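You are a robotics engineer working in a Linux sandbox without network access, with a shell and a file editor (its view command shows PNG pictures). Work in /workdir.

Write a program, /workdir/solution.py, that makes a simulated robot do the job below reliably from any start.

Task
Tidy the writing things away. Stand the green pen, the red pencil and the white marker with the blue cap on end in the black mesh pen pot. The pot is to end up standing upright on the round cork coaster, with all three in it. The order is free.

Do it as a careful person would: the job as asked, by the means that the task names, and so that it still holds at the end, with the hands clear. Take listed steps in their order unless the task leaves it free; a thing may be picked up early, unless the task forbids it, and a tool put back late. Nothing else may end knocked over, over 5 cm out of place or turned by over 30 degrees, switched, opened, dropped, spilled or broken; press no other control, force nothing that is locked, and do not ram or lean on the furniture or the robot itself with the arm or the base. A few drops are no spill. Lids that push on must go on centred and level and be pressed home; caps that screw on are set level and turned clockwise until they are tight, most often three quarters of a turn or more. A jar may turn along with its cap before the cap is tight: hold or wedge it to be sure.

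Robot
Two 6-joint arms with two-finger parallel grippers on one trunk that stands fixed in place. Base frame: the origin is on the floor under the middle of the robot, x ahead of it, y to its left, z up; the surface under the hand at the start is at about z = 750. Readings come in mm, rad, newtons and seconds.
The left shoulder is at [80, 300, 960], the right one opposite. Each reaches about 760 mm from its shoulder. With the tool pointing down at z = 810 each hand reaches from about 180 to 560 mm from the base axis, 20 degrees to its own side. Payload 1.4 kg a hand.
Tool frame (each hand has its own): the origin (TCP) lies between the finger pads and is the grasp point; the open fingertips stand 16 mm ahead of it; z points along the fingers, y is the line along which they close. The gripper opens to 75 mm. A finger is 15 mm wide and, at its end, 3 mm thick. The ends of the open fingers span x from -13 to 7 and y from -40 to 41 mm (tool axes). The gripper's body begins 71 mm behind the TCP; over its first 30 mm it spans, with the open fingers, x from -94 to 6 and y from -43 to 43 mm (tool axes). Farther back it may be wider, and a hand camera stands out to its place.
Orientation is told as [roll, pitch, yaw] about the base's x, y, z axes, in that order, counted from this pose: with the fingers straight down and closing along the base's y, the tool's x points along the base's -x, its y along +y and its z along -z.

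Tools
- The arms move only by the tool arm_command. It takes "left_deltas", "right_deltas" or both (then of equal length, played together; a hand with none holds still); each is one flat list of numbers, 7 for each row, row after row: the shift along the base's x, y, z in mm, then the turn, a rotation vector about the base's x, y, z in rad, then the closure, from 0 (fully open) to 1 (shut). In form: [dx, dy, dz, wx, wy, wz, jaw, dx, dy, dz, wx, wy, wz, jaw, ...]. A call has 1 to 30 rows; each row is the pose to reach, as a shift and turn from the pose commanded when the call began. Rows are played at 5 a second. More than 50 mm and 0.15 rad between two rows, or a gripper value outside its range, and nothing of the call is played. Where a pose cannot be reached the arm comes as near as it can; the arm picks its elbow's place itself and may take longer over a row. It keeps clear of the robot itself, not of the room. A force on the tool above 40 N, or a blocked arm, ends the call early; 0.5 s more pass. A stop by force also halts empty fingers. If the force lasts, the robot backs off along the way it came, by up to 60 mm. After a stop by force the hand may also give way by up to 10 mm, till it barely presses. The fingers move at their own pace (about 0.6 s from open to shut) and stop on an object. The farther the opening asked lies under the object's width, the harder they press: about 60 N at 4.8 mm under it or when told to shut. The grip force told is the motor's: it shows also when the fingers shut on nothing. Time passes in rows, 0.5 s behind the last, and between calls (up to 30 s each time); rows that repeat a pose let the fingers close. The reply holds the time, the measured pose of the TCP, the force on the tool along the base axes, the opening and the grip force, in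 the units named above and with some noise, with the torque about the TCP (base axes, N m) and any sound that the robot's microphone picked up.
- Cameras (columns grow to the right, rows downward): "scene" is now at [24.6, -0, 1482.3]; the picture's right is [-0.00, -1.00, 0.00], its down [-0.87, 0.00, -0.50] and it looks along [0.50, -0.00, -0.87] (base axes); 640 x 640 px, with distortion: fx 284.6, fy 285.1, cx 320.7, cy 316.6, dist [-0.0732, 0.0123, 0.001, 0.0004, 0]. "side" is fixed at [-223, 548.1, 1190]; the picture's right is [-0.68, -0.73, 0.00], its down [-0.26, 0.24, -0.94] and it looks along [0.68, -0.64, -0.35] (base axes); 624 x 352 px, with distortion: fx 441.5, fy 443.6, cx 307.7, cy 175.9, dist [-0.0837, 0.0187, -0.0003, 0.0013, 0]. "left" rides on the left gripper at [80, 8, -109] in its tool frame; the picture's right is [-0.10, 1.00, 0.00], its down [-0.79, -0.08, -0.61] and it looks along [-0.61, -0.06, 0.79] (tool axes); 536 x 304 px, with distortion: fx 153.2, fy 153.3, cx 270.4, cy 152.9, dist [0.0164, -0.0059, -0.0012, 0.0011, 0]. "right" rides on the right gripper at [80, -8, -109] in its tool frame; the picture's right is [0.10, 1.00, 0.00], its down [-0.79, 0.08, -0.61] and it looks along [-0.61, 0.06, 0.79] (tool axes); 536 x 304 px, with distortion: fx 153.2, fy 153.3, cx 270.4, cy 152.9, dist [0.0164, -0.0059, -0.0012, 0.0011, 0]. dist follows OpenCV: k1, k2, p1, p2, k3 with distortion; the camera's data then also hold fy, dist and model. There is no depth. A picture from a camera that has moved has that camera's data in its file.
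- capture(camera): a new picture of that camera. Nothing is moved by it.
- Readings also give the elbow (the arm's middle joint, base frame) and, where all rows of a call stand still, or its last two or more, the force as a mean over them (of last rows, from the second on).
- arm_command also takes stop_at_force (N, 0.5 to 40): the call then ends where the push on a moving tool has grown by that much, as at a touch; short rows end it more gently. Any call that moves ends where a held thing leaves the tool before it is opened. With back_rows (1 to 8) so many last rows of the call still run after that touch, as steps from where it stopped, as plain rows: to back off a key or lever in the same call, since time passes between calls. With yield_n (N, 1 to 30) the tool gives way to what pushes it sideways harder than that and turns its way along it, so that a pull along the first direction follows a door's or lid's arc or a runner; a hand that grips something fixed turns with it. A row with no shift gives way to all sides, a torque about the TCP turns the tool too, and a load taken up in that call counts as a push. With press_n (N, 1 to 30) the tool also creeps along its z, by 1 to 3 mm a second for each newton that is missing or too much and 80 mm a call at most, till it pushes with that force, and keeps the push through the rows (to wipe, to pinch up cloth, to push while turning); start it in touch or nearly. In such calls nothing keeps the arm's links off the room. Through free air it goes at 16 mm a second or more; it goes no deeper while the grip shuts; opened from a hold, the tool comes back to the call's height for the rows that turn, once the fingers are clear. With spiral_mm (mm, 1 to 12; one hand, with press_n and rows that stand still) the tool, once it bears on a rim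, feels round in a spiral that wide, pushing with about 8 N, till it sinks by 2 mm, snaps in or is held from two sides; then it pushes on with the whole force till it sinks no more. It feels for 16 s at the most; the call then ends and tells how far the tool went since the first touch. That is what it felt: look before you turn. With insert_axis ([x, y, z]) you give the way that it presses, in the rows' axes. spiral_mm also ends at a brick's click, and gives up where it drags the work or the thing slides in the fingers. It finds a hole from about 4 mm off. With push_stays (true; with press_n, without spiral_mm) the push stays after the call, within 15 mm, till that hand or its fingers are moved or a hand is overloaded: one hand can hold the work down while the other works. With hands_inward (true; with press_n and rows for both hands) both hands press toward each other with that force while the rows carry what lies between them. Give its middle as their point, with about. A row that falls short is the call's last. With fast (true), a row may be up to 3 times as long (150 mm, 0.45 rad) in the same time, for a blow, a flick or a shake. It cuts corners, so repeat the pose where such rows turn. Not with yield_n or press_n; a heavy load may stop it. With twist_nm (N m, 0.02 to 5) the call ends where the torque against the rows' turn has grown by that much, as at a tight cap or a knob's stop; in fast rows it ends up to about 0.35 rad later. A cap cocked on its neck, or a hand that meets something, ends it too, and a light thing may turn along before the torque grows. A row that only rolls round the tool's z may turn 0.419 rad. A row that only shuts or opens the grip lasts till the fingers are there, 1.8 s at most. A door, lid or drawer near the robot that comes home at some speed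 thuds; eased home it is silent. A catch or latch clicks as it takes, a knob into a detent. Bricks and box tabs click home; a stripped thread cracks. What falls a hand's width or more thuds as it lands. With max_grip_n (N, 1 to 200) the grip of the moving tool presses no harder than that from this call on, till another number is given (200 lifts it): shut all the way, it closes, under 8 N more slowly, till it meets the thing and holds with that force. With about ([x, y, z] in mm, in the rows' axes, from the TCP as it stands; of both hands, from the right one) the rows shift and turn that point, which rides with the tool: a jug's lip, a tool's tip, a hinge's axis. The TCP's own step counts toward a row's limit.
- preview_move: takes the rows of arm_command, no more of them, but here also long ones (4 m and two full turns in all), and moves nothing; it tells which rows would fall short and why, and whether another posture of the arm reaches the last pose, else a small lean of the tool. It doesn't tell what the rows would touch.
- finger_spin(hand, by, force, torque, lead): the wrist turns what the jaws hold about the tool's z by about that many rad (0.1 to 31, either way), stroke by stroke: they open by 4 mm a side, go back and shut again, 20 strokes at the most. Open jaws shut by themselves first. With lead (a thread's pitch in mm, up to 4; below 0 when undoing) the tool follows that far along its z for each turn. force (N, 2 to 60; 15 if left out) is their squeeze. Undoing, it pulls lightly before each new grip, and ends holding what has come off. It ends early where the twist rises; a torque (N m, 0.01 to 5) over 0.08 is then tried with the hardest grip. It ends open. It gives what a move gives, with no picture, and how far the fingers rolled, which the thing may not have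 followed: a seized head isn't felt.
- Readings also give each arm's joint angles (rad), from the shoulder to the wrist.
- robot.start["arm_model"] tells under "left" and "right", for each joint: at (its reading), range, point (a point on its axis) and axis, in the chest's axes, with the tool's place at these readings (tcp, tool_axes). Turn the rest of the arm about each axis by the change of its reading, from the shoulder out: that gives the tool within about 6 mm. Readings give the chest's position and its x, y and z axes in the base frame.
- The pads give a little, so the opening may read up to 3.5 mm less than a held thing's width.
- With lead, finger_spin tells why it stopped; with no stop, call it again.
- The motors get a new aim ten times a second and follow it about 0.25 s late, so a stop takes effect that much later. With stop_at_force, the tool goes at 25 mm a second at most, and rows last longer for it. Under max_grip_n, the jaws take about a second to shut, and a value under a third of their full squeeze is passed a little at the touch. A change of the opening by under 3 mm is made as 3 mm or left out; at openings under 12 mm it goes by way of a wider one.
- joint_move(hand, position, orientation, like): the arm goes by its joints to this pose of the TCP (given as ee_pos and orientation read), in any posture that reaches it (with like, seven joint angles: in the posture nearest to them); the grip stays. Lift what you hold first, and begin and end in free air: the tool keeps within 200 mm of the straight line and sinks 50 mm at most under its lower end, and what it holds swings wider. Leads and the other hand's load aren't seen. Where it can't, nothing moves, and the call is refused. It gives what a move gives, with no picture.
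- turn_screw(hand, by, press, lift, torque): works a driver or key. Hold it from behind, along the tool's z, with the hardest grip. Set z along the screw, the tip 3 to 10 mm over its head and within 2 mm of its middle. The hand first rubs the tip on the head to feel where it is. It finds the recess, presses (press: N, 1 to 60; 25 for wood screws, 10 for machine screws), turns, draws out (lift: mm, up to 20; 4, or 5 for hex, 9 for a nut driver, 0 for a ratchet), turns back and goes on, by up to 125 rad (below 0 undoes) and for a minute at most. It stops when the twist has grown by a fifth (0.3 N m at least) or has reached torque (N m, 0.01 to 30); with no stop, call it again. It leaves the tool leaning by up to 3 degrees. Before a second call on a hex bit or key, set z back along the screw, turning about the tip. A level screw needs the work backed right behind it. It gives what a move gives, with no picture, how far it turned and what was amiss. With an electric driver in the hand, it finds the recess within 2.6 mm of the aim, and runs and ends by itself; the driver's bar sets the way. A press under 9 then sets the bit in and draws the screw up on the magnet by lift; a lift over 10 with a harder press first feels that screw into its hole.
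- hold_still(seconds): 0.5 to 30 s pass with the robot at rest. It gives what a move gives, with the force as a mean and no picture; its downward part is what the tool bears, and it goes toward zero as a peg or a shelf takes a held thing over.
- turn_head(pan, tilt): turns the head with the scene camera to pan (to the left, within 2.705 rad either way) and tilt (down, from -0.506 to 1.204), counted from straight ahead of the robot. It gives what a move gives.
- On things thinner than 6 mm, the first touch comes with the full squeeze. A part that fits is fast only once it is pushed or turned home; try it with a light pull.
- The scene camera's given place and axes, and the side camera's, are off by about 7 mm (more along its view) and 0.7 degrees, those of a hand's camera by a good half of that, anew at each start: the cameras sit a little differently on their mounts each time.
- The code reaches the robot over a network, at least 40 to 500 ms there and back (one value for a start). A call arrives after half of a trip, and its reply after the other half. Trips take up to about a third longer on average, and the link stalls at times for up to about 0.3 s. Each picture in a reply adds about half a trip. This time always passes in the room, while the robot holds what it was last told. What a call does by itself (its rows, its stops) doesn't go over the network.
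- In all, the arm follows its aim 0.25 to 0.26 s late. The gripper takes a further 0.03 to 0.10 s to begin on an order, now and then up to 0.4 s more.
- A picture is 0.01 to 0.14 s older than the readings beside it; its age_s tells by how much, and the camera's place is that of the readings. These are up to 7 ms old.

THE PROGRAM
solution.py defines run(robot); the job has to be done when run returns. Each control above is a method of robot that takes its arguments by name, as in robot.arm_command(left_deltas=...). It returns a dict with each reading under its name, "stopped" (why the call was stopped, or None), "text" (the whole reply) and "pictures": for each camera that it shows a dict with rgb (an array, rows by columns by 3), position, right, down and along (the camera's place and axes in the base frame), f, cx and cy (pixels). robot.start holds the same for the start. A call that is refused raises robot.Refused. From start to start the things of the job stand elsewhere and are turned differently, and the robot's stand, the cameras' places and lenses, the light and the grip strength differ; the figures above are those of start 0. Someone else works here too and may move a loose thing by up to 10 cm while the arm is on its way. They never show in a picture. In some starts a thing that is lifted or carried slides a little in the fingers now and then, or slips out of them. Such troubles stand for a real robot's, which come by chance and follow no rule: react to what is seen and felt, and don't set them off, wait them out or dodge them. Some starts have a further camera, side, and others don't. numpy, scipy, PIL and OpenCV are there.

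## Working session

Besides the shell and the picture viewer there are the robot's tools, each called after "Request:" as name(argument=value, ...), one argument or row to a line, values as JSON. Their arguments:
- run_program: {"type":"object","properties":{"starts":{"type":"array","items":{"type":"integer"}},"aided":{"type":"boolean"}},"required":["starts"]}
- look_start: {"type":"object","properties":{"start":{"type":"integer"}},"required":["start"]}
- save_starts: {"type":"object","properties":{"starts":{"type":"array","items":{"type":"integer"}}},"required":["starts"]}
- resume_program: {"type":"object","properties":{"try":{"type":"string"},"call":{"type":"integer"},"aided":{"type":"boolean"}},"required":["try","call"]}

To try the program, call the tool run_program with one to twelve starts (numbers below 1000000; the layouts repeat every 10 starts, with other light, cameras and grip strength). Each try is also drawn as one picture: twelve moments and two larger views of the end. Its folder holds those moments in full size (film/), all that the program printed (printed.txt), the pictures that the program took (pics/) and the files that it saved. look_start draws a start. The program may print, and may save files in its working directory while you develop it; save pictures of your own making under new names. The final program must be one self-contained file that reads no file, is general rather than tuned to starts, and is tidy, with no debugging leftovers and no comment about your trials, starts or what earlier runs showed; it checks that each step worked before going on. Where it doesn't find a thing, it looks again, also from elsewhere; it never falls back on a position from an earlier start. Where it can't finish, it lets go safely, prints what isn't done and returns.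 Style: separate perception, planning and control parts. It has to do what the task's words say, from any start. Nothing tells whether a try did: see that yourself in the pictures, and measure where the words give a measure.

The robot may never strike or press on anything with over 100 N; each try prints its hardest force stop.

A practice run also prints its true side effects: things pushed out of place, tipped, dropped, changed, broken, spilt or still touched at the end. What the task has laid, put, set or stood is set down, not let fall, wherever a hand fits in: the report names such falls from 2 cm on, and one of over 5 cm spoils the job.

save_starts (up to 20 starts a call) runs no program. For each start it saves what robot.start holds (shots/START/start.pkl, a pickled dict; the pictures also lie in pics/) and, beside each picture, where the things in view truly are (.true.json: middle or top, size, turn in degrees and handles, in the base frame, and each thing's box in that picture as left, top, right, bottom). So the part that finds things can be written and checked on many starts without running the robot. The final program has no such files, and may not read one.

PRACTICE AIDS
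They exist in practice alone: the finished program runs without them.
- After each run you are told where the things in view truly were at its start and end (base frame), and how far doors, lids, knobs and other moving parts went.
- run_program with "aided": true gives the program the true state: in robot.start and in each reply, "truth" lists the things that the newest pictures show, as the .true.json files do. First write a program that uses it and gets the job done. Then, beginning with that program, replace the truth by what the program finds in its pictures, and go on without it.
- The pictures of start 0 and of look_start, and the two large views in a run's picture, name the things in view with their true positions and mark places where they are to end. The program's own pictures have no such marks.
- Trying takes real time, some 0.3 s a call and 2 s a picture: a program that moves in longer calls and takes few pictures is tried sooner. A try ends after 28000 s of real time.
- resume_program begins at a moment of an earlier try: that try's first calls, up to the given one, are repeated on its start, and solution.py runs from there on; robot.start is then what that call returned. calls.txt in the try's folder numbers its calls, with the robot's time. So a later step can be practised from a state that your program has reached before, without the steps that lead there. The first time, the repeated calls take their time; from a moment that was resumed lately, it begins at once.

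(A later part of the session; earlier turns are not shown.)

View /workdir/dev/ends.png

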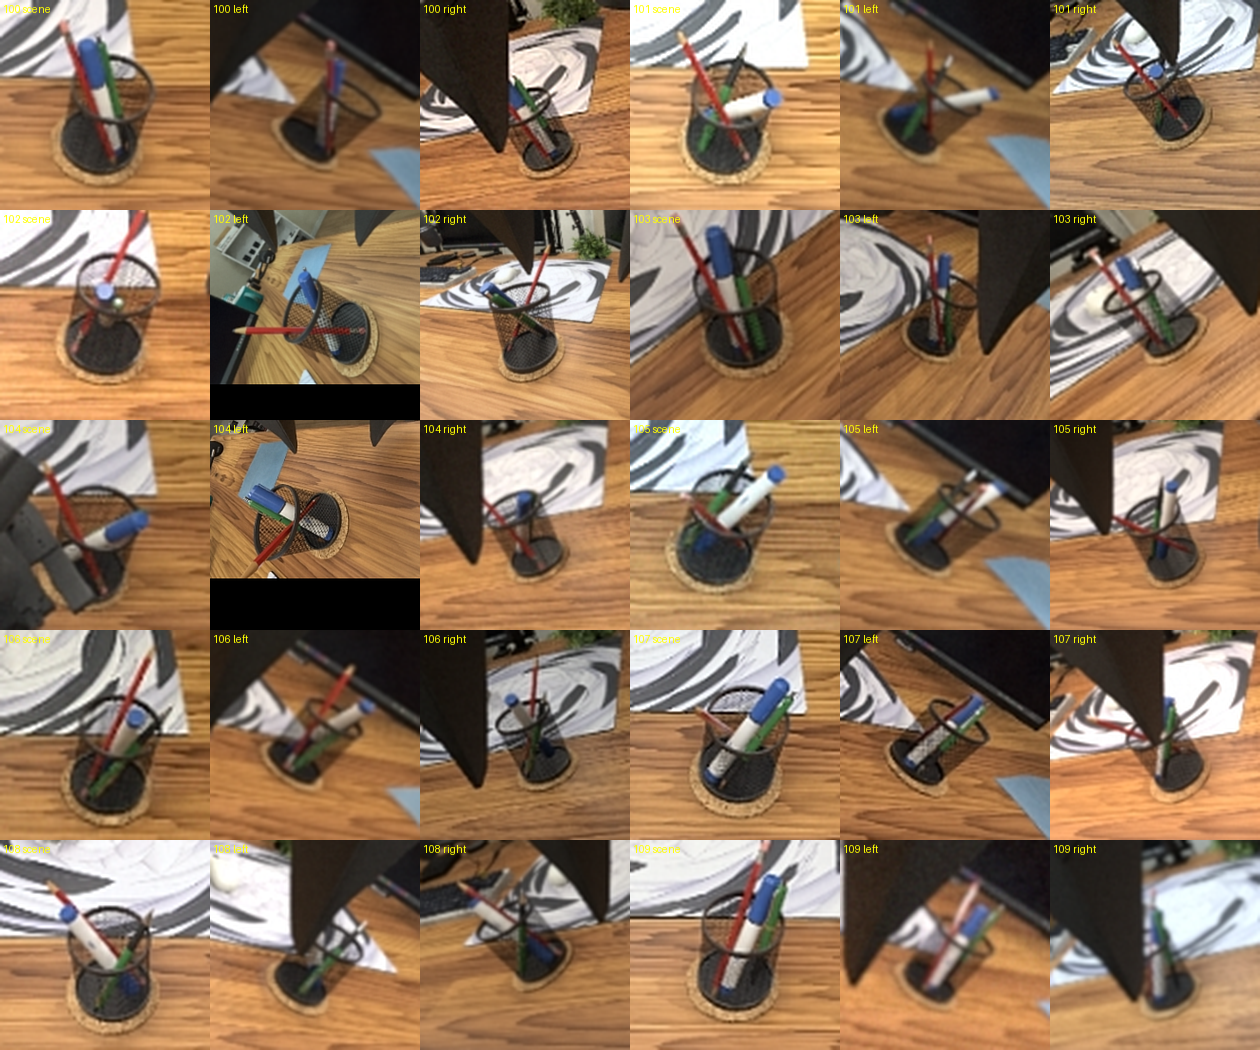

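```bash
cd /workdir && ls runs/019_start104/pics | tail -8; tail -14 runs/019_start104/calls.txt | cut -c1-160; ls runs/019_start102/pics | tail -6; tail -5 runs/019_start102/calls.txt | cut -c1-160
```

```text
166_left.json
166_left.png
167_right.json
167_right.png
171_left.json
171_left.png
172_scene.json
172_scene.png
139 297.9 s arm_command
140 300.7 s arm_command
141 305.8 s arm_command
142 309.0 s arm_command
143 310.8 s arm_command
144 311.1 s capture
145 311.6 s capture
146 312.4 s capture
147 324.3 s arm_command
148 328.6 s arm_command
149 328.8 s capture
150 329.6 s capture
151 343.3 s arm_command
152 347.6 s arm_command
199_scene.json
199_scene.png
203_right.json
203_right.png
204_scene.json
204_scene.png
179 433.2 s arm_command
180 437.1 s arm_command
181 437.2 s capture
182 438.0 s capture
183 451.4 s arm_command
```

View /workdir/runs/019_start104/film.png

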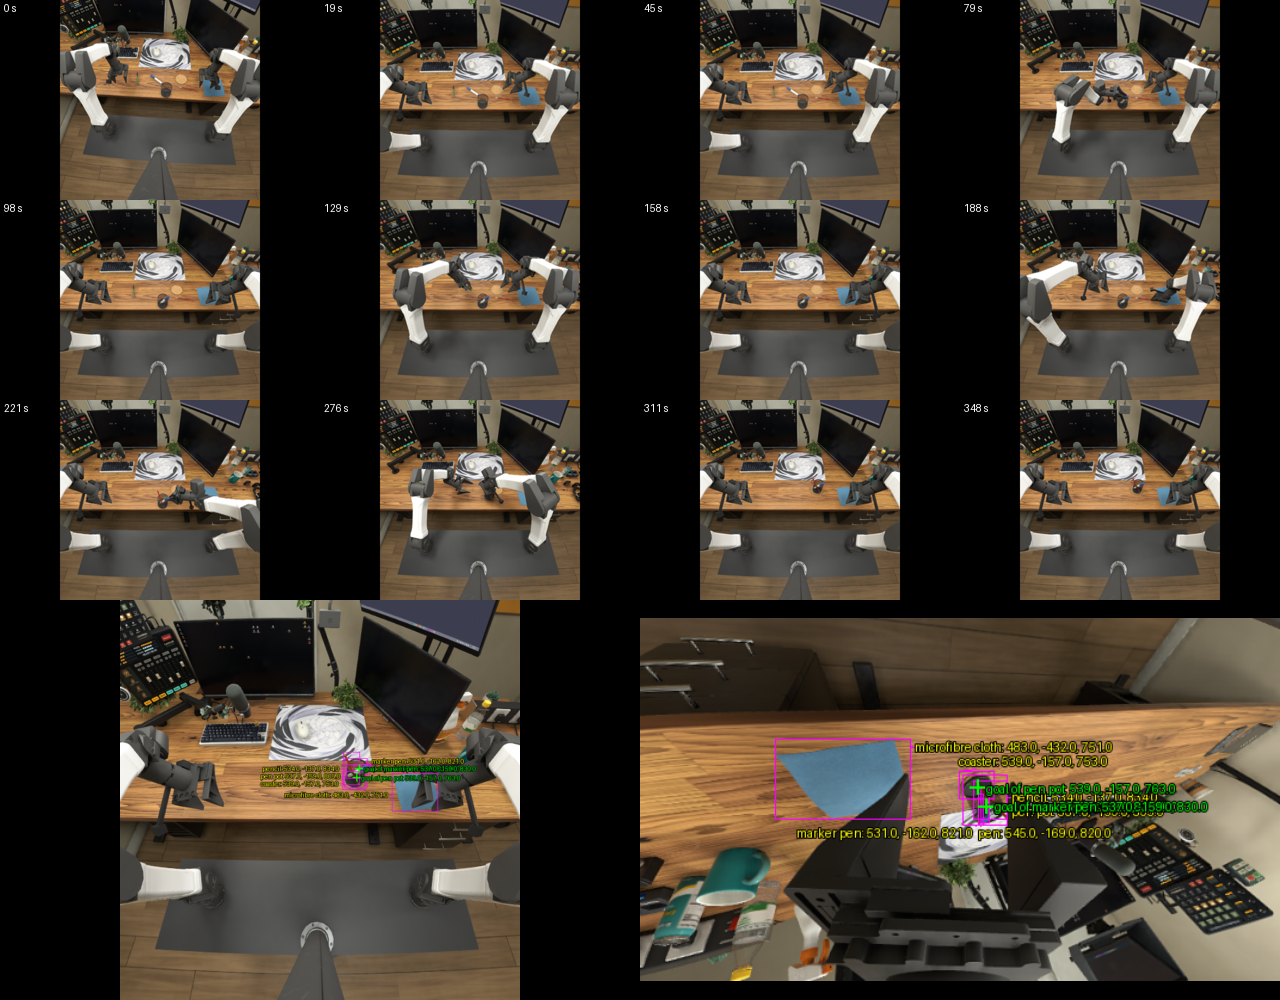

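Request:
run_program(
  starts=[2110,3221,4332,5443,6554,7665,8776,9887,10998,12009,13120,14235],
  aided=false,
)

```text
start 2110: the program ran to its end; ended at 329 s after 152 calls; force stops 0; side effects: none; picture: runs/020_start2110/film.png
truly, at the start (base frame, mm): pencil middle [371.0, -96.0, 754.0], turned -65.0 degrees; pen pot middle [546.0, 120.0, 799.0], turned 89.0 degrees; pen middle [341.0, 214.0, 755.0], turned -96.0 degrees; marker pen middle [426.0, 228.0, 759.0], turned 119.0 degrees; coaster middle [507.0, -149.0, 753.0], turned 166.0 degrees; microfibre cloth middle [433.0, -382.0, 751.0], its own corners [[335.0, -298.0, 751.0], [348.0, -475.0, 751.0], [525.0, -463.0, 751.0], [512.0, -287.0, 751.0]], 100% lying open; forward arrow key middle [719.0, 329.0, 776.0], slid to -0.0 (shut 0.0, open 3.0); down arrow key middle [719.0, 348.0, 776.0], slid to -0.0 (shut 0.0, open 3.0); foam windscreen middle [710.0, 375.0, 1011.0], turned -88.0 degrees; back arrow key middle [719.0, 367.0, 776.0], slid to -0.0 (shut 0.0, open 3.0); fn key middle [719.0, 396.0, 776.0], slid to -0.0 (shut 0.0, open 3.0); microphone middle [737.0, 379.0, 953.0], turned to -0.0 degrees (shut 0.0, open -45.0); up arrow key middle [738.0, 348.0, 778.0], slid to -0.0 (shut 0.0, open 3.0); menu key middle [719.0, 420.0, 776.0], slid to -0.0 (shut 0.0, open 3.0); second shift key middle [738.0, 387.0, 778.0], slid to -0.0 (shut 0.0, open 3.0); second alt key middle [719.0, 444.0, 776.0], slid to -0.0 (shut 0.0, open 3.0)
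truly, at the end (base frame, mm): pencil middle [515.0, -140.0, 842.0], turned 131.0 degrees; pen pot middle [509.0, -151.0, 805.0], turned 78.0 degrees; pen middle [514.0, -162.0, 820.0], turned -177.0 degrees; marker pen middle [515.0, -149.0, 821.0], turned 4.0 degrees; coaster middle [507.0, -149.0, 753.0], turned 166.0 degrees; microfibre cloth middle [433.0, -382.0, 751.0], its own corners [[335.0, -298.0, 751.0], [348.0, -475.0, 751.0], [525.0, -463.0, 751.0], [512.0, -287.0, 751.0]], 100% lying open; foam windscreen middle [710.0, 375.0, 1011.0], turned -88.0 degrees
truly, parts that move: forward arrow key slides from 0 (shut) to 3 (open) mm: -0 at the start, -0 to -0 on the way, -0 at the end; down arrow key slides from 0 (shut) to 3 (open) mm: -0 at the start, -0 to -0 on the way, -0 at the end; back arrow key slides from 0 (shut) to 3 (open) mm: -0 at the start, -0 to -0 on the way, -0 at the end; fn key slides from 0 (shut) to 3 (open) mm: -0 at the start, -0 to -0 on the way, -0 at the end; microphone turns from 0 (shut) to -45 (open) degrees: -0 at the start, -0 to -0 on the way, -0 at the end; up arrow key slides from 0 (shut) to 3 (open) mm: -0 at the start, -0 to -0 on the way, -0 at the end; menu key slides from 0 (shut) to 3 (open) mm: -0 at the start, -0 to -0 on the way, -0 at the end; second shift key slides from 0 (shut) to 3 (open) mm: -0 at the start, -0 to -0 on the way, -0 at the end
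Done: all three stand in the pot, the pot on the coaster.

start 3221: the program ran to its end; ended at 304 s after 139 calls; force stops 0; side effects: none; picture: runs/020_start3221/film.png
truly, at the start (base frame, mm): pencil middle [354.0, -206.0, 754.0], turned 10.0 degrees; pen pot middle [468.0, 88.0, 799.0], turned 165.0 degrees; pen middle [349.0, 159.0, 755.0], turned 177.0 degrees; marker pen middle [463.0, 297.0, 759.0], turned -15.0 degrees; coaster middle [446.0, -99.0, 753.0], turned -103.0 degrees; microfibre cloth middle [383.0, -382.0, 751.0], its own corners [[285.0, -298.0, 751.0], [298.0, -475.0, 751.0], [475.0, -463.0, 751.0], [462.0, -287.0, 751.0]], 100% lying open; forward arrow key middle [669.0, 329.0, 776.0], slid to -0.0 (shut 0.0, open 3.0); down arrow key middle [669.0, 348.0, 776.0], slid to -0.0 (shut 0.0, open 3.0); back arrow key middle [669.0, 367.0, 776.0], slid to -0.0 (shut 0.0, open 3.0); foam windscreen middle [660.0, 375.0, 1011.0], turned -88.0 degrees; microphone middle [687.0, 379.0, 953.0], turned to -0.0 degrees (shut 0.0, open -45.0); fn key middle [669.0, 396.0, 776.0], slid to -0.0 (shut 0.0, open 3.0); up arrow key middle [688.0, 348.0, 778.0], slid to -0.0 (shut 0.0, open 3.0); menu key middle [669.0, 420.0, 776.0], slid to -0.0 (shut 0.0, open 3.0); second shift key middle [688.0, 387.0, 778.0], slid to -0.0 (shut 0.0, open 3.0); second alt key middle [669.0, 444.0, 776.0], slid to -0.0 (shut 0.0, open 3.0)
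truly, at the end (base frame, mm): pencil middle [468.0, -102.0, 834.0], turned 30.0 degrees; pen pot middle [447.0, -97.0, 805.0], turned 155.0 degrees; pen middle [448.0, -82.0, 820.0], turned 25.0 degrees; marker pen middle [458.0, -92.0, 824.0], turned -148.0 degrees; coaster middle [447.0, -100.0, 753.0], turned -102.0 degrees; microfibre cloth middle [383.0, -382.0, 751.0], its own corners [[285.0, -298.0, 751.0], [298.0, -475.0, 751.0], [475.0, -463.0, 751.0], [462.0, -287.0, 751.0]], 100% lying open; foam windscreen middle [660.0, 375.0, 1011.0], turned -88.0 degrees; microphone middle [687.0, 379.0, 953.0], turned to -0.0 degrees (shut 0.0, open -45.0); forward arrow key middle [669.0, 329.0, 776.0], slid to -0.0 (shut 0.0, open 3.0); down arrow key middle [669.0, 348.0, 776.0], slid to -0.0 (shut 0.0, open 3.0); back arrow key middle [669.0, 367.0, 776.0], slid to -0.0 (shut 0.0, open 3.0); fn key middle [669.0, 396.0, 776.0], slid to -0.0 (shut 0.0, open 3.0)
truly, parts that move: forward arrow key slides from 0 (shut) to 3 (open) mm: -0 at the start, -0 to -0 on the way, -0 at the end; down arrow key slides from 0 (shut) to 3 (open) mm: -0 at the start, -0 to -0 on the way, -0 at the end; back arrow key slides from 0 (shut) to 3 (open) mm: -0 at the start, -0 to -0 on the way, -0 at the end; microphone turns from 0 (shut) to -45 (open) degrees: -0 at the start, -0 to -0 on the way, -0 at the end; fn key slides from 0 (shut) to 3 (open) mm: -0 at the start, -0 to -0 on the way, -0 at the end; up arrow key slides from 0 (shut) to 3 (open) mm: -0 at the start, -0 to -0 on the way, -0 at the end; menu key slides from 0 (shut) to 3 (open) mm: -0 at the start, -0 to -0 on the way, -0 at the end; second shift key slides from 0 (shut) to 3 (open) mm: -0 at the start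, -0 to -0 on the way, -0 at the end
Done: all three stand in the pot, the pot on the coaster.

start 4332: the program ran to its end; ended at 283 s after 139 calls; force stops 0; side effects: none; picture: runs/020_start4332/film.png
truly, at the start (base frame, mm): pencil middle [453.0, -184.0, 754.0], turned -37.0 degrees; pen pot middle [479.0, -2.0, 799.0], turned -164.0 degrees; pen middle [479.0, 299.0, 755.0], turned -90.0 degrees; marker pen middle [560.0, 225.0, 759.0], turned 107.0 degrees; coaster middle [613.0, -177.0, 753.0], turned 147.0 degrees; microfibre cloth middle [533.0, -432.0, 751.0], its own corners [[435.0, -348.0, 751.0], [448.0, -525.0, 751.0], [625.0, -513.0, 751.0], [612.0, -337.0, 751.0]], 100% lying open; foam windscreen middle [810.0, 325.0, 1011.0], turned -88.0 degrees; down arrow key middle [819.0, 298.0, 776.0], slid to -0.0 (shut 0.0, open 3.0); back arrow key middle [819.0, 317.0, 776.0], slid to -0.0 (shut 0.0, open 3.0); forward arrow key middle [819.0, 279.0, 776.0], slid to -0.0 (shut 0.0, open 3.0); fn key middle [819.0, 346.0, 776.0], slid to -0.0 (shut 0.0, open 3.0); menu key middle [819.0, 370.0, 776.0], slid to -0.0 (shut 0.0, open 3.0); second alt key middle [819.0, 394.0, 776.0], slid to -0.0 (shut 0.0, open 3.0); microphone middle [837.0, 329.0, 953.0], turned to -0.0 degrees (shut 0.0, open -45.0)
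truly, at the end (base frame, mm): pencil middle [608.0, -159.0, 833.0], turned 75.0 degrees; pen pot middle [615.0, -177.0, 805.0], turned -155.0 degrees; pen middle [629.0, -176.0, 820.0], turned -59.0 degrees; marker pen middle [618.0, -186.0, 823.0], turned -63.0 degrees; coaster middle [614.0, -177.0, 753.0], turned 147.0 degrees; microfibre cloth middle [533.0, -432.0, 751.0], its own corners [[435.0, -348.0, 751.0], [448.0, -525.0, 751.0], [625.0, -513.0, 751.0], [612.0, -337.0, 751.0]], 100% lying open
truly, parts that move: down arrow key slides from 0 (shut) to 3 (open) mm: -0 at the start, -0 to -0 on the way, -0 at the end; back arrow key slides from 0 (shut) to 3 (open) mm: -0 at the start, -0 to -0 on the way, -0 at the end; forward arrow key slides from 0 (shut) to 3 (open) mm: -0 at the start, -0 to -0 on the way, -0 at the end; fn key slides from 0 (shut) to 3 (open) mm: -0 at the start, -0 to -0 on the way, -0 at the end; menu key slides from 0 (shut) to 3 (open) mm: -0 at the start, -0 to -0 on the way, -0 at the end; second alt key slides from 0 (shut) to 3 (open) mm: -0 at the start, -0 to -0 on the way, -0 at the end; microphone turns from 0 (shut) to -45 (open) degrees: -0 at the start, -0 to -0 on the way, -0 at the end; up arrow key slides from 0 (shut) to 3 (open) mm: -0 at the start, -0 to -0 on the way, -0 at the end
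Done: all three stand in the pot, the pot on the coaster.

start 5443: the program ran to its end; ended at 422 s after 172 calls; force stops 0; side effects: none; picture: runs/020_start5443/film.png
truly, at the start (base frame, mm): pencil middle [572.0, -168.0, 754.0], turned -80.0 degrees; pen pot middle [430.0, -10.0, 799.0], turned -120.0 degrees; pen middle [359.0, 126.0, 755.0], turned 103.0 degrees; marker pen middle [444.0, 219.0, 759.0], turned -60.0 degrees; coaster middle [522.0, 95.0, 753.0], turned 150.0 degrees; forward arrow key middle [453.0, 423.0, 776.0], slid to -0.0 (shut 0.0, open 3.0); down arrow key middle [439.0, 436.0, 776.0], slid to -0.0 (shut 0.0, open 3.0); microphone middle [430.0, 471.0, 953.0], turned to -0.0 degrees (shut 0.0, open -45.0); back arrow key middle [426.0, 450.0, 776.0], slid to -0.0 (shut 0.0, open 3.0); up arrow key middle [453.0, 450.0, 778.0], slid to -0.0 (shut 0.0, open 3.0); foam windscreen middle [414.0, 449.0, 1011.0], turned -43.0 degrees; fn key middle [405.0, 470.0, 776.0], slid to -0.0 (shut 0.0, open 3.0); second shift key middle [425.0, 477.0, 778.0], slid to -0.0 (shut 0.0, open 3.0); menu key middle [388.0, 487.0, 776.0], slid to -0.0 (shut 0.0, open 3.0); pgdn key middle [495.0, 466.0, 781.0], slid to -0.0 (shut 0.0, open 3.0); enter key middle [442.0, 487.0, 780.0], slid to -0.0 (shut 0.0, open 3.0)
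truly, at the end (base frame, mm): pencil middle [524.0, 115.0, 833.0], turned 48.0 degrees; pen pot middle [521.0, 96.0, 805.0], turned -127.0 degrees; pen middle [529.0, 86.0, 820.0], turned -163.0 degrees; marker pen middle [533.0, 104.0, 825.0], turned 2.0 degrees; coaster middle [522.0, 95.0, 753.0], turned 150.0 degrees; foam windscreen middle [414.0, 449.0, 1011.0], turned -43.0 degrees; microphone middle [430.0, 471.0, 953.0], turned to -0.0 degrees (shut 0.0, open -45.0); back arrow key middle [426.0, 450.0, 776.0], slid to -0.0 (shut 0.0, open 3.0); down arrow key middle [439.0, 436.0, 776.0], slid to -0.0 (shut 0.0, open 3.0); forward arrow key middle [453.0, 423.0, 776.0], slid to -0.0 (shut 0.0, open 3.0); fn key middle [405.0, 470.0, 776.0], slid to -0.0 (shut 0.0, open 3.0); menu key middle [388.0, 487.0, 776.0], slid to -0.0 (shut 0.0, open 3.0); second alt key middle [371.0, 504.0, 776.0], slid to -0.0 (shut 0.0, open 3.0); up arrow key middle [453.0, 450.0, 778.0], slid to -0.0 (shut 0.0, open 3.0); second shift key middle [425.0, 477.0, 778.0], slid to -0.0 (shut 0.0, open 3.0); slash key middle [400.0, 502.0, 778.0], slid to -0.0 (shut 0.0, open 3.0)
truly, parts that move: forward arrow key slides from 0 (shut) to 3 (open) mm: -0 at the start, -0 to -0 on the way, -0 at the end; down arrow key slides from 0 (shut) to 3 (open) mm: -0 at the start, -0 to -0 on the way, -0 at the end; microphone turns from 0 (shut) to -45 (open) degrees: -0 at the start, -0 to -0 on the way, -0 at the end; back arrow key slides from 0 (shut) to 3 (open) mm: -0 at the start, -0 to -0 on the way, -0 at the end; up arrow key slides from 0 (shut) to 3 (open) mm: -0 at the start, -0 to -0 on the way, -0 at the end; fn key slides from 0 (shut) to 3 (open) mm: -0 at the start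, -0 to -0 on the way, -0 at the end; second shift key slides from 0 (shut) to 3 (open) mm: -0 at the start, -0 to -0 on the way, -0 at the end; menu key slides from 0 (shut) to 3 (open) mm: -0 at the start, -0 to -0 on the way, -0 at the end
Trying again: the pen is not where it was
Done: all three stand in the pot, the pot on the coaster.

start 6554: the program ran to its end; ended at 282 s after 150 calls; force stops 0; side effects: none; picture: runs/020_start6554/film.png
truly, at the start (base frame, mm): pencil middle [445.0, -219.0, 754.0], turned -100.0 degrees; pen pot middle [396.0, -29.0, 799.0], turned 74.0 degrees; pen middle [525.0, 224.0, 755.0], turned 11.0 degrees; marker pen middle [520.0, 56.0, 759.0], turned 52.0 degrees; coaster middle [539.0, -157.0, 753.0], turned 8.0 degrees; microfibre cloth middle [483.0, -432.0, 751.0], its own corners [[385.0, -348.0, 751.0], [398.0, -525.0, 751.0], [575.0, -513.0, 751.0], [562.0, -337.0, 751.0]], 100% lying open; foam windscreen middle [760.0, 325.0, 1011.0], turned -88.0 degrees; down arrow key middle [769.0, 298.0, 776.0], slid to -0.0 (shut 0.0, open 3.0); back arrow key middle [769.0, 317.0, 776.0], slid to -0.0 (shut 0.0, open 3.0); forward arrow key middle [769.0, 279.0, 776.0], slid to -0.0 (shut 0.0, open 3.0); fn key middle [769.0, 346.0, 776.0], slid to -0.0 (shut 0.0, open 3.0); menu key middle [769.0, 370.0, 776.0], slid to -0.0 (shut 0.0, open 3.0); microphone middle [787.0, 329.0, 953.0], turned to -0.0 degrees (shut 0.0, open -45.0); second alt key middle [769.0, 394.0, 776.0], slid to -0.0 (shut 0.0, open 3.0); up arrow key middle [788.0, 298.0, 778.0], slid to -0.0 (shut 0.0, open 3.0); second shift key middle [788.0, 337.0, 778.0], slid to -0.0 (shut 0.0, open 3.0)
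truly, at the end (base frame, mm): pencil middle [530.0, -143.0, 832.0], turned 99.0 degrees; pen pot middle [540.0, -158.0, 805.0], turned 57.0 degrees; pen middle [545.0, -143.0, 820.0], turned -178.0 degrees; marker pen middle [540.0, -164.0, 821.0], turned -116.0 degrees; coaster middle [539.0, -157.0, 753.0], turned 8.0 degrees; microfibre cloth middle [483.0, -432.0, 751.0], its own corners [[385.0, -348.0, 751.0], [398.0, -525.0, 751.0], [575.0, -513.0, 751.0], [562.0, -337.0, 751.0]], 100% lying open
truly, parts that move: down arrow key slides from 0 (shut) to 3 (open) mm: -0 at the start, -0 to -0 on the way, -0 at the end; back arrow key slides from 0 (shut) to 3 (open) mm: -0 at the start, -0 to -0 on the way, -0 at the end; forward arrow key slides from 0 (shut) to 3 (open) mm: -0 at the start, -0 to -0 on the way, -0 at the end; fn key slides from 0 (shut) to 3 (open) mm: -0 at the start, -0 to -0 on the way, -0 at the end; menu key slides from 0 (shut) to 3 (open) mm: -0 at the start, -0 to -0 on the way, -0 at the end; microphone turns from 0 (shut) to -45 (open) degrees: -0 at the start, -0 to -0 on the way, -0 at the end; second alt key slides from 0 (shut) to 3 (open) mm: -0 at the start, -0 to -0 on the way, -0 at the end; up arrow key slides from 0 (shut) to 3 (open) mm: -0 at the start, -0 to -0 on the way, -0 at the end
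Done: all three stand in the pot, the pot on the coaster.

start 7665: the program ran to its end; ended at 315 s after 155 calls; force stops 0; side effects: none; picture: runs/020_start7665/film.png
truly, at the start (base frame, mm): pencil middle [314.0, -138.0, 754.0], turned -45.0 degrees; pen pot middle [401.0, 81.0, 799.0], turned -15.0 degrees; pen middle [304.0, 140.0, 755.0], turned -99.0 degrees; marker pen middle [494.0, 133.0, 759.0], turned -82.0 degrees; coaster middle [465.0, -193.0, 753.0], turned -156.0 degrees; microfibre cloth middle [383.0, -432.0, 751.0], its own corners [[285.0, -348.0, 751.0], [298.0, -525.0, 751.0], [475.0, -513.0, 751.0], [462.0, -337.0, 751.0]], 100% lying open; foam windscreen middle [660.0, 325.0, 1011.0], turned -88.0 degrees; down arrow key middle [669.0, 298.0, 776.0], slid to -0.0 (shut 0.0, open 3.0); back arrow key middle [669.0, 317.0, 776.0], slid to -0.0 (shut 0.0, open 3.0); forward arrow key middle [669.0, 279.0, 776.0], slid to -0.0 (shut 0.0, open 3.0); fn key middle [669.0, 346.0, 776.0], slid to -0.0 (shut 0.0, open 3.0); microphone middle [687.0, 329.0, 953.0], turned to -0.0 degrees (shut 0.0, open -45.0); menu key middle [669.0, 370.0, 776.0], slid to -0.0 (shut 0.0, open 3.0); second alt key middle [669.0, 394.0, 776.0], slid to -0.0 (shut 0.0, open 3.0); up arrow key middle [688.0, 298.0, 778.0], slid to -0.0 (shut 0.0, open 3.0); second shift key middle [688.0, 337.0, 778.0], slid to -0.0 (shut 0.0, open 3.0)
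truly, at the end (base frame, mm): pencil middle [463.0, -175.0, 833.0], turned -41.0 degrees; pen pot middle [466.0, -195.0, 805.0], turned -4.0 degrees; pen middle [464.0, -207.0, 820.0], turned 152.0 degrees; marker pen middle [472.0, -195.0, 821.0], turned 151.0 degrees; coaster middle [465.0, -193.0, 753.0], turned -156.0 degrees; microfibre cloth middle [383.0, -432.0, 751.0], its own corners [[285.0, -348.0, 751.0], [298.0, -525.0, 751.0], [475.0, -513.0, 751.0], [462.0, -337.0, 751.0]], 100% lying open; foam windscreen middle [660.0, 325.0, 1011.0], turned -88.0 degrees; microphone middle [687.0, 329.0, 953.0], turned to -0.0 degrees (shut 0.0, open -45.0); back arrow key middle [669.0, 317.0, 776.0], slid to -0.0 (shut 0.0, open 3.0); down arrow key middle [669.0, 298.0, 776.0], slid to -0.0 (shut 0.0, open 3.0); forward arrow key middle [669.0, 279.0, 776.0], slid to -0.0 (shut 0.0, open 3.0); fn key middle [669.0, 346.0, 776.0], slid to -0.0 (shut 0.0, open 3.0); menu key middle [669.0, 370.0, 776.0], slid to -0.0 (shut 0.0, open 3.0); second alt key middle [669.0, 394.0, 776.0], slid to -0.0 (shut 0.0, open 3.0)
truly, parts that move: down arrow key slides from 0 (shut) to 3 (open) mm: -0 at the start, -0 to -0 on the way, -0 at the end; back arrow key slides from 0 (shut) to 3 (open) mm: -0 at the start, -0 to -0 on the way, -0 at the end; forward arrow key slides from 0 (shut) to 3 (open) mm: -0 at the start, -0 to -0 on the way, -0 at the end; fn key slides from 0 (shut) to 3 (open) mm: -0 at the start, -0 to -0 on the way, -0 at the end; microphone turns from 0 (shut) to -45 (open) degrees: -0 at the start, -0 to -0 on the way, -0 at the end; menu key slides from 0 (shut) to 3 (open) mm: -0 at the start, -0 to -0 on the way, -0 at the end; second alt key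 slides from 0 (shut) to 3 (open) mm: -0 at the start, -0 to -0 on the way, -0 at the end; up arrow key slides from 0 (shut) to 3 (open) mm: -0 at the start, -0 to -0 on the way, -0 at the end
Done: all three stand in the pot, the pot on the coaster.

start 8776: the program ran to its end; ended at 401 s after 189 calls; force stops 0; side effects: none; picture: runs/020_start8776/film.png
truly, at the start (base frame, mm): pencil middle [422.0, -128.0, 754.0], turned 54.0 degrees; pen pot middle [421.0, 54.0, 799.0], turned 165.0 degrees; pen middle [438.0, 150.0, 755.0], turned -10.0 degrees; marker pen middle [572.0, 325.0, 759.0], turned -20.0 degrees; coaster middle [575.0, -150.0, 753.0], turned 39.0 degrees; microfibre cloth middle [483.0, -432.0, 751.0], its own corners [[385.0, -348.0, 751.0], [398.0, -525.0, 751.0], [575.0, -513.0, 751.0], [562.0, -337.0, 751.0]], 100% lying open; foam windscreen middle [760.0, 325.0, 1011.0], turned -88.0 degrees; down arrow key middle [769.0, 298.0, 776.0], slid to -0.0 (shut 0.0, open 3.0); back arrow key middle [769.0, 317.0, 776.0], slid to -0.0 (shut 0.0, open 3.0); forward arrow key middle [769.0, 279.0, 776.0], slid to -0.0 (shut 0.0, open 3.0); fn key middle [769.0, 346.0, 776.0], slid to -0.0 (shut 0.0, open 3.0); menu key middle [769.0, 370.0, 776.0], slid to -0.0 (shut 0.0, open 3.0); microphone middle [787.0, 329.0, 953.0], turned to -0.0 degrees (shut 0.0, open -45.0); second alt key middle [769.0, 394.0, 776.0], slid to -0.0 (shut 0.0, open 3.0); up arrow key middle [788.0, 298.0, 778.0], slid to -0.0 (shut 0.0, open 3.0); second shift key middle [788.0, 337.0, 778.0], slid to -0.0 (shut 0.0, open 3.0)
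truly, at the end (base frame, mm): pencil middle [591.0, -146.0, 832.0], turned 5.0 degrees; pen pot middle [575.0, -152.0, 805.0], turned 174.0 degrees; pen middle [580.0, -137.0, 820.0], turned -177.0 degrees; marker pen middle [587.0, -161.0, 824.0], turned 92.0 degrees; coaster middle [576.0, -150.0, 753.0], turned 39.0 degrees; microfibre cloth middle [483.0, -432.0, 751.0], its own corners [[385.0, -348.0, 751.0], [398.0, -525.0, 751.0], [575.0, -513.0, 751.0], [562.0, -337.0, 751.0]], 100% lying open
truly, parts that move: down arrow key slides from 0 (shut) to 3 (open) mm: -0 at the start, -0 to -0 on the way, -0 at the end; back arrow key slides from 0 (shut) to 3 (open) mm: -0 at the start, -0 to -0 on the way, -0 at the end; forward arrow key slides from 0 (shut) to 3 (open) mm: -0 at the start, -0 to -0 on the way, -0 at the end; fn key slides from 0 (shut) to 3 (open) mm: -0 at the start, -0 to -0 on the way, -0 at the end; menu key slides from 0 (shut) to 3 (open) mm: -0 at the start, -0 to -0 on the way, -0 at the end; microphone turns from 0 (shut) to -45 (open) degrees: -0 at the start, -0 to -0 on the way, -0 at the end; second alt key slides from 0 (shut) to 3 (open) mm: -0 at the start, -0 to -0 on the way, -0 at the end; up arrow key slides from 0 (shut) to 3 (open) mm: -0 at the start, -0 to -0 on the way, -0 at the end
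Trying again: no free route for the right arm
Trying again: the right arm's move was refused: row 1 steps farther than a row can; nothing moved
Trying again: the right arm was stopped: stopped in row 12 (right hand): the held thing left the tool; the commanded pose is now the measured one
Done: all three stand in the pot, the pot on the coaster.

start 9887: the program ran to its end; ended at 319 s after 143 calls; force stops 0; side effects: none; picture: runs/020_start9887/film.png
truly, at the start (base frame, mm): pencil middle [344.0, -162.0, 754.0], turned 105.0 degrees; pen pot middle [302.0, 82.0, 799.0], turned -92.0 degrees; pen middle [306.0, 224.0, 755.0], turned -108.0 degrees; marker pen middle [424.0, 330.0, 759.0], turned 31.0 degrees; coaster middle [464.0, -116.0, 753.0], turned -31.0 degrees; microfibre cloth middle [383.0, -382.0, 751.0], its own corners [[285.0, -298.0, 751.0], [298.0, -475.0, 751.0], [475.0, -463.0, 751.0], [462.0, -287.0, 751.0]], 100% lying open; forward arrow key middle [669.0, 329.0, 776.0], slid to -0.0 (shut 0.0, open 3.0); down arrow key middle [669.0, 348.0, 776.0], slid to -0.0 (shut 0.0, open 3.0); foam windscreen middle [660.0, 375.0, 1011.0], turned -88.0 degrees; back arrow key middle [669.0, 367.0, 776.0], slid to -0.0 (shut 0.0, open 3.0); microphone middle [687.0, 379.0, 953.0], turned to -0.0 degrees (shut 0.0, open -45.0); fn key middle [669.0, 396.0, 776.0], slid to -0.0 (shut 0.0, open 3.0); up arrow key middle [688.0, 348.0, 778.0], slid to -0.0 (shut 0.0, open 3.0); menu key middle [669.0, 420.0, 776.0], slid to -0.0 (shut 0.0, open 3.0); second shift key middle [688.0, 387.0, 778.0], slid to -0.0 (shut 0.0, open 3.0); second alt key middle [669.0, 444.0, 776.0], slid to -0.0 (shut 0.0, open 3.0)
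truly, at the end (base frame, mm): pencil middle [456.0, -94.0, 835.0], turned 50.0 degrees; pen pot middle [458.0, -117.0, 805.0], turned -123.0 degrees; pen middle [450.0, -115.0, 819.0], turned 45.0 degrees; marker pen middle [459.0, -126.0, 821.0], turned 44.0 degrees; coaster middle [464.0, -116.0, 753.0], turned -31.0 degrees; microfibre cloth middle [383.0, -382.0, 751.0], its own corners [[285.0, -298.0, 751.0], [298.0, -475.0, 751.0], [475.0, -463.0, 751.0], [462.0, -287.0, 751.0]], 100% lying open; foam windscreen middle [660.0, 375.0, 1011.0], turned -88.0 degrees; microphone middle [687.0, 379.0, 953.0], turned to -0.0 degrees (shut 0.0, open -45.0); forward arrow key middle [669.0, 329.0, 776.0], slid to -0.0 (shut 0.0, open 3.0); down arrow key middle [669.0, 348.0, 776.0], slid to -0.0 (shut 0.0, open 3.0); back arrow key middle [669.0, 367.0, 776.0], slid to -0.0 (shut 0.0, open 3.0); fn key middle [669.0, 396.0, 776.0], slid to -0.0 (shut 0.0, open 3.0)
truly, parts that move: forward arrow key slides from 0 (shut) to 3 (open) mm: -0 at the start, -0 to -0 on the way, -0 at the end; down arrow key slides from 0 (shut) to 3 (open) mm: -0 at the start, -0 to -0 on the way, -0 at the end; back arrow key slides from 0 (shut) to 3 (open) mm: -0 at the start, -0 to -0 on the way, -0 at the end; microphone turns from 0 (shut) to -45 (open) degrees: -0 at the start, -0 to -0 on the way, -0 at the end; fn key slides from 0 (shut) to 3 (open) mm: -0 at the start, -0 to -0 on the way, -0 at the end; up arrow key slides from 0 (shut) to 3 (open) mm: -0 at the start, -0 to -0 on the way, -0 at the end; menu key slides from 0 (shut) to 3 (open) mm: -0 at the start, -0 to -0 on the way, -0 at the end; second shift key slides from 0 (shut) to 3 (open) mm: -0 at the start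, -0 to -0 on the way, -0 at the end
Done: all three stand in the pot, the pot on the coaster.

start 10998: the program ran to its end; ended at 313 s after 141 calls; force stops 0; side effects: none; picture: runs/020_start10998/film.png
truly, at the start (base frame, mm): pencil middle [350.0, -97.0, 754.0], turned -44.0 degrees; pen pot middle [321.0, 65.0, 799.0], turned 18.0 degrees; pen middle [269.0, 218.0, 755.0], turned 98.0 degrees; marker pen middle [420.0, 222.0, 759.0], turned -51.0 degrees; coaster middle [474.0, 48.0, 753.0], turned -102.0 degrees; microfibre cloth middle [383.0, -382.0, 751.0], its own corners [[285.0, -298.0, 751.0], [298.0, -475.0, 751.0], [475.0, -463.0, 751.0], [462.0, -287.0, 751.0]], 100% lying open; forward arrow key middle [669.0, 329.0, 776.0], slid to -0.0 (shut 0.0, open 3.0); down arrow key middle [669.0, 348.0, 776.0], slid to -0.0 (shut 0.0, open 3.0); back arrow key middle [669.0, 367.0, 776.0], slid to -0.0 (shut 0.0, open 3.0); foam windscreen middle [660.0, 375.0, 1011.0], turned -88.0 degrees; microphone middle [687.0, 379.0, 953.0], turned to -0.0 degrees (shut 0.0, open -45.0); fn key middle [669.0, 396.0, 776.0], slid to -0.0 (shut 0.0, open 3.0); up arrow key middle [688.0, 348.0, 778.0], slid to -0.0 (shut 0.0, open 3.0); menu key middle [669.0, 420.0, 776.0], slid to -0.0 (shut 0.0, open 3.0); second shift key middle [688.0, 387.0, 778.0], slid to -0.0 (shut 0.0, open 3.0); second alt key middle [669.0, 444.0, 776.0], slid to -0.0 (shut 0.0, open 3.0)
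truly, at the end (base frame, mm): pencil middle [464.0, 64.0, 834.0], turned 91.0 degrees; pen pot middle [478.0, 49.0, 805.0], turned 4.0 degrees; pen middle [474.0, 40.0, 819.0], turned -77.0 degrees; marker pen middle [492.0, 57.0, 825.0], turned -134.0 degrees; coaster middle [474.0, 48.0, 753.0], turned -102.0 degrees; microfibre cloth middle [383.0, -382.0, 751.0], its own corners [[285.0, -298.0, 751.0], [298.0, -475.0, 751.0], [475.0, -463.0, 751.0], [462.0, -287.0, 751.0]], 100% lying open; foam windscreen middle [660.0, 375.0, 1011.0], turned -88.0 degrees; microphone middle [687.0, 379.0, 953.0], turned to -0.0 degrees (shut 0.0, open -45.0); forward arrow key middle [669.0, 329.0, 776.0], slid to -0.0 (shut 0.0, open 3.0); down arrow key middle [669.0, 348.0, 776.0], slid to -0.0 (shut 0.0, open 3.0); back arrow key middle [669.0, 367.0, 776.0], slid to -0.0 (shut 0.0, open 3.0)
truly, parts that move: forward arrow key slides from 0 (shut) to 3 (open) mm: -0 at the start, -0 to -0 on the way, -0 at the end; down arrow key slides from 0 (shut) to 3 (open) mm: -0 at the start, -0 to -0 on the way, -0 at the end; back arrow key slides from 0 (shut) to 3 (open) mm: -0 at the start, -0 to -0 on the way, -0 at the end; microphone turns from 0 (shut) to -45 (open) degrees: -0 at the start, -0 to -0 on the way, -0 at the end; fn key slides from 0 (shut) to 3 (open) mm: -0 at the start, -0 to -0 on the way, -0 at the end; up arrow key slides from 0 (shut) to 3 (open) mm: -0 at the start, -0 to -0 on the way, -0 at the end; menu key slides from 0 (shut) to 3 (open) mm: -0 at the start, -0 to -0 on the way, -0 at the end; second shift key slides from 0 (shut) to 3 (open) mm: -0 at the start, -0 to -0 on the way, -0 at the end
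Trying again: the pen is not where it was
Done: all three stand in the pot, the pot on the coaster.

start 12009: the program ran to its end; ended at 385 s after 189 calls; force stops 0; side effects: none; picture: runs/020_start12009/film.png
truly, at the start (base frame, mm): pencil middle [417.0, -224.0, 754.0], turned 170.0 degrees; pen pot middle [519.0, 48.0, 799.0], turned 6.0 degrees; pen middle [389.0, 300.0, 755.0], turned 69.0 degrees; marker pen middle [564.0, 284.0, 759.0], turned 117.0 degrees; coaster middle [556.0, -93.0, 753.0], turned 163.0 degrees; microfibre cloth middle [483.0, -432.0, 751.0], its own corners [[385.0, -348.0, 751.0], [398.0, -525.0, 751.0], [575.0, -513.0, 751.0], [562.0, -337.0, 751.0]], 100% lying open; foam windscreen middle [760.0, 325.0, 1011.0], turned -88.0 degrees; down arrow key middle [769.0, 298.0, 776.0], slid to -0.0 (shut 0.0, open 3.0); back arrow key middle [769.0, 317.0, 776.0], slid to -0.0 (shut 0.0, open 3.0); forward arrow key middle [769.0, 279.0, 776.0], slid to -0.0 (shut 0.0, open 3.0); fn key middle [769.0, 346.0, 776.0], slid to -0.0 (shut 0.0, open 3.0); menu key middle [769.0, 370.0, 776.0], slid to -0.0 (shut 0.0, open 3.0); microphone middle [787.0, 329.0, 953.0], turned to -0.0 degrees (shut 0.0, open -45.0); second alt key middle [769.0, 394.0, 776.0], slid to -0.0 (shut 0.0, open 3.0); up arrow key middle [788.0, 298.0, 778.0], slid to -0.0 (shut 0.0, open 3.0); second shift key middle [788.0, 337.0, 778.0], slid to -0.0 (shut 0.0, open 3.0)
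truly, at the end (base frame, mm): pencil middle [554.0, -77.0, 832.0], turned -126.0 degrees; pen pot middle [554.0, -95.0, 805.0], turned 12.0 degrees; pen middle [569.0, -98.0, 821.0], turned -79.0 degrees; marker pen middle [555.0, -110.0, 824.0], turned -76.0 degrees; coaster middle [557.0, -93.0, 753.0], turned 163.0 degrees; microfibre cloth middle [483.0, -432.0, 751.0], its own corners [[385.0, -348.0, 751.0], [398.0, -525.0, 751.0], [575.0, -513.0, 751.0], [562.0, -337.0, 751.0]], 100% lying open
truly, parts that move: down arrow key slides from 0 (shut) to 3 (open) mm: -0 at the start, -0 to -0 on the way, -0 at the end; back arrow key slides from 0 (shut) to 3 (open) mm: -0 at the start, -0 to -0 on the way, -0 at the end; forward arrow key slides from 0 (shut) to 3 (open) mm: -0 at the start, -0 to -0 on the way, -0 at the end; fn key slides from 0 (shut) to 3 (open) mm: -0 at the start, -0 to -0 on the way, -0 at the end; menu key slides from 0 (shut) to 3 (open) mm: -0 at the start, -0 to -0 on the way, -0 at the end; microphone turns from 0 (shut) to -45 (open) degrees: -0 at the start, -0 to -0 on the way, -0 at the end; second alt key slides from 0 (shut) to 3 (open) mm: -0 at the start, -0 to -0 on the way, -0 at the end; up arrow key slides from 0 (shut) to 3 (open) mm: -0 at the start, -0 to -0 on the way, -0 at the end
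Trying again: the left arm was stopped: stopped in row 6 (left hand): the held thing left the tool; the commanded pose is now the measured one
Done: all three stand in the pot, the pot on the coaster.

start 13120: the program ran to its end; ended at 448 s after 204 calls; force stops 0; side effects: none; picture: runs/020_start13120/film.png
truly, at the start (base frame, mm): pencil middle [371.0, -96.0, 754.0], turned -65.0 degrees; pen pot middle [546.0, 120.0, 799.0], turned 89.0 degrees; pen middle [341.0, 214.0, 755.0], turned -96.0 degrees; marker pen middle [426.0, 228.0, 759.0], turned 119.0 degrees; coaster middle [507.0, -149.0, 753.0], turned 166.0 degrees; microfibre cloth middle [433.0, -382.0, 751.0], its own corners [[335.0, -298.0, 751.0], [348.0, -475.0, 751.0], [525.0, -463.0, 751.0], [512.0, -287.0, 751.0]], 100% lying open; forward arrow key middle [719.0, 329.0, 776.0], slid to -0.0 (shut 0.0, open 3.0); down arrow key middle [719.0, 348.0, 776.0], slid to -0.0 (shut 0.0, open 3.0); foam windscreen middle [710.0, 375.0, 1011.0], turned -88.0 degrees; back arrow key middle [719.0, 367.0, 776.0], slid to -0.0 (shut 0.0, open 3.0); fn key middle [719.0, 396.0, 776.0], slid to -0.0 (shut 0.0, open 3.0); microphone middle [737.0, 379.0, 953.0], turned to -0.0 degrees (shut 0.0, open -45.0); up arrow key middle [738.0, 348.0, 778.0], slid to -0.0 (shut 0.0, open 3.0); menu key middle [719.0, 420.0, 776.0], slid to -0.0 (shut 0.0, open 3.0); second shift key middle [738.0, 387.0, 778.0], slid to -0.0 (shut 0.0, open 3.0); second alt key middle [719.0, 444.0, 776.0], slid to -0.0 (shut 0.0, open 3.0)
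truly, at the end (base frame, mm): pencil middle [524.0, -136.0, 833.0], turned -166.0 degrees; pen pot middle [512.0, -154.0, 805.0], turned 72.0 degrees; pen middle [520.0, -165.0, 820.0], turned -161.0 degrees; marker pen middle [517.0, -150.0, 821.0], turned -162.0 degrees; coaster middle [507.0, -149.0, 753.0], turned 166.0 degrees; microfibre cloth middle [433.0, -382.0, 751.0], its own corners [[335.0, -298.0, 751.0], [348.0, -475.0, 751.0], [525.0, -463.0, 751.0], [512.0, -287.0, 751.0]], 100% lying open; foam windscreen middle [710.0, 375.0, 1011.0], turned -88.0 degrees
truly, parts that move: forward arrow key slides from 0 (shut) to 3 (open) mm: -0 at the start, -0 to -0 on the way, -0 at the end; down arrow key slides from 0 (shut) to 3 (open) mm: -0 at the start, -0 to -0 on the way, -0 at the end; back arrow key slides from 0 (shut) to 3 (open) mm: -0 at the start, -0 to -0 on the way, -0 at the end; fn key slides from 0 (shut) to 3 (open) mm: -0 at the start, -0 to -0 on the way, -0 at the end; microphone turns from 0 (shut) to -45 (open) degrees: -0 at the start, -0 to -0 on the way, -0 at the end; up arrow key slides from 0 (shut) to 3 (open) mm: -0 at the start, -0 to -0 on the way, -0 at the end; menu key slides from 0 (shut) to 3 (open) mm: -0 at the start, -0 to -0 on the way, -0 at the end; second shift key slides from 0 (shut) to 3 (open) mm: -0 at the start, -0 to -0 on the way, -0 at the end
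Trying again: the pot is not to be seen
Trying again: the right arm was stopped: stopped in row 9 (right hand): the held thing left the tool; the commanded pose is now the measured one
Done: all three stand in the pot, the pot on the coaster.

start 14235: the program ran to its end; ended at 357 s after 157 calls; force stops 0; side effects: none; picture: runs/020_start14235/film.png
truly, at the start (base frame, mm): pencil middle [314.0, -138.0, 754.0], turned -45.0 degrees; pen pot middle [401.0, 81.0, 799.0], turned -15.0 degrees; pen middle [304.0, 140.0, 755.0], turned -99.0 degrees; marker pen middle [494.0, 133.0, 759.0], turned -82.0 degrees; coaster middle [465.0, -193.0, 753.0], turned -156.0 degrees; microfibre cloth middle [383.0, -432.0, 751.0], its own corners [[285.0, -348.0, 751.0], [298.0, -525.0, 751.0], [475.0, -513.0, 751.0], [462.0, -337.0, 751.0]], 100% lying open; foam windscreen middle [660.0, 325.0, 1011.0], turned -88.0 degrees; down arrow key middle [669.0, 298.0, 776.0], slid to -0.0 (shut 0.0, open 3.0); back arrow key middle [669.0, 317.0, 776.0], slid to -0.0 (shut 0.0, open 3.0); forward arrow key middle [669.0, 279.0, 776.0], slid to -0.0 (shut 0.0, open 3.0); fn key middle [669.0, 346.0, 776.0], slid to -0.0 (shut 0.0, open 3.0); microphone middle [687.0, 329.0, 953.0], turned to -0.0 degrees (shut 0.0, open -45.0); menu key middle [669.0, 370.0, 776.0], slid to -0.0 (shut 0.0, open 3.0); second alt key middle [669.0, 394.0, 776.0], slid to -0.0 (shut 0.0, open 3.0); up arrow key middle [688.0, 298.0, 778.0], slid to -0.0 (shut 0.0, open 3.0); second shift key middle [688.0, 337.0, 778.0], slid to -0.0 (shut 0.0, open 3.0)
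truly, at the end (base frame, mm): pencil middle [463.0, -172.0, 832.0], turned -44.0 degrees; pen pot middle [466.0, -191.0, 805.0], turned -25.0 degrees; pen middle [457.0, -202.0, 821.0], turned 123.0 degrees; marker pen middle [470.0, -195.0, 821.0], turned 125.0 degrees; coaster middle [465.0, -193.0, 753.0], turned -156.0 degrees; microfibre cloth middle [383.0, -432.0, 751.0], its own corners [[285.0, -348.0, 751.0], [298.0, -525.0, 751.0], [475.0, -513.0, 751.0], [462.0, -337.0, 751.0]], 100% lying open; foam windscreen middle [660.0, 325.0, 1011.0], turned -88.0 degrees; microphone middle [687.0, 329.0, 953.0], turned to -0.0 degrees (shut 0.0, open -45.0); back arrow key middle [669.0, 317.0, 776.0], slid to -0.0 (shut 0.0, open 3.0); down arrow key middle [669.0, 298.0, 776.0], slid to -0.0 (shut 0.0, open 3.0); forward arrow key middle [669.0, 279.0, 776.0], slid to -0.0 (shut 0.0, open 3.0); fn key middle [669.0, 346.0, 776.0], slid to -0.0 (shut 0.0, open 3.0); menu key middle [669.0, 370.0, 776.0], slid to -0.0 (shut 0.0, open 3.0); second alt key middle [669.0, 394.0, 776.0], slid to -0.0 (shut 0.0, open 3.0)
truly, parts that move: down arrow key slides from 0 (shut) to 3 (open) mm: -0 at the start, -0 to -0 on the way, -0 at the end; back arrow key slides from 0 (shut) to 3 (open) mm: -0 at the start, -0 to -0 on the way, -0 at the end; forward arrow key slides from 0 (shut) to 3 (open) mm: -0 at the start, -0 to -0 on the way, -0 at the end; fn key slides from 0 (shut) to 3 (open) mm: -0 at the start, -0 to -0 on the way, -0 at the end; microphone turns from 0 (shut) to -45 (open) degrees: -0 at the start, -0 to -0 on the way, -0 at the end; menu key slides from 0 (shut) to 3 (open) mm: -0 at the start, -0 to -0 on the way, -0 at the end; second alt key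 slides from 0 (shut) to 3 (open) mm: -0 at the start, -0 to -0 on the way, -0 at the end; up arrow key slides from 0 (shut) to 3 (open) mm: -0 at the start, -0 to -0 on the way, -0 at the end
Trying again: the pen is not to be seen
Done: all three stand in the pot, the pot on the coaster.
```

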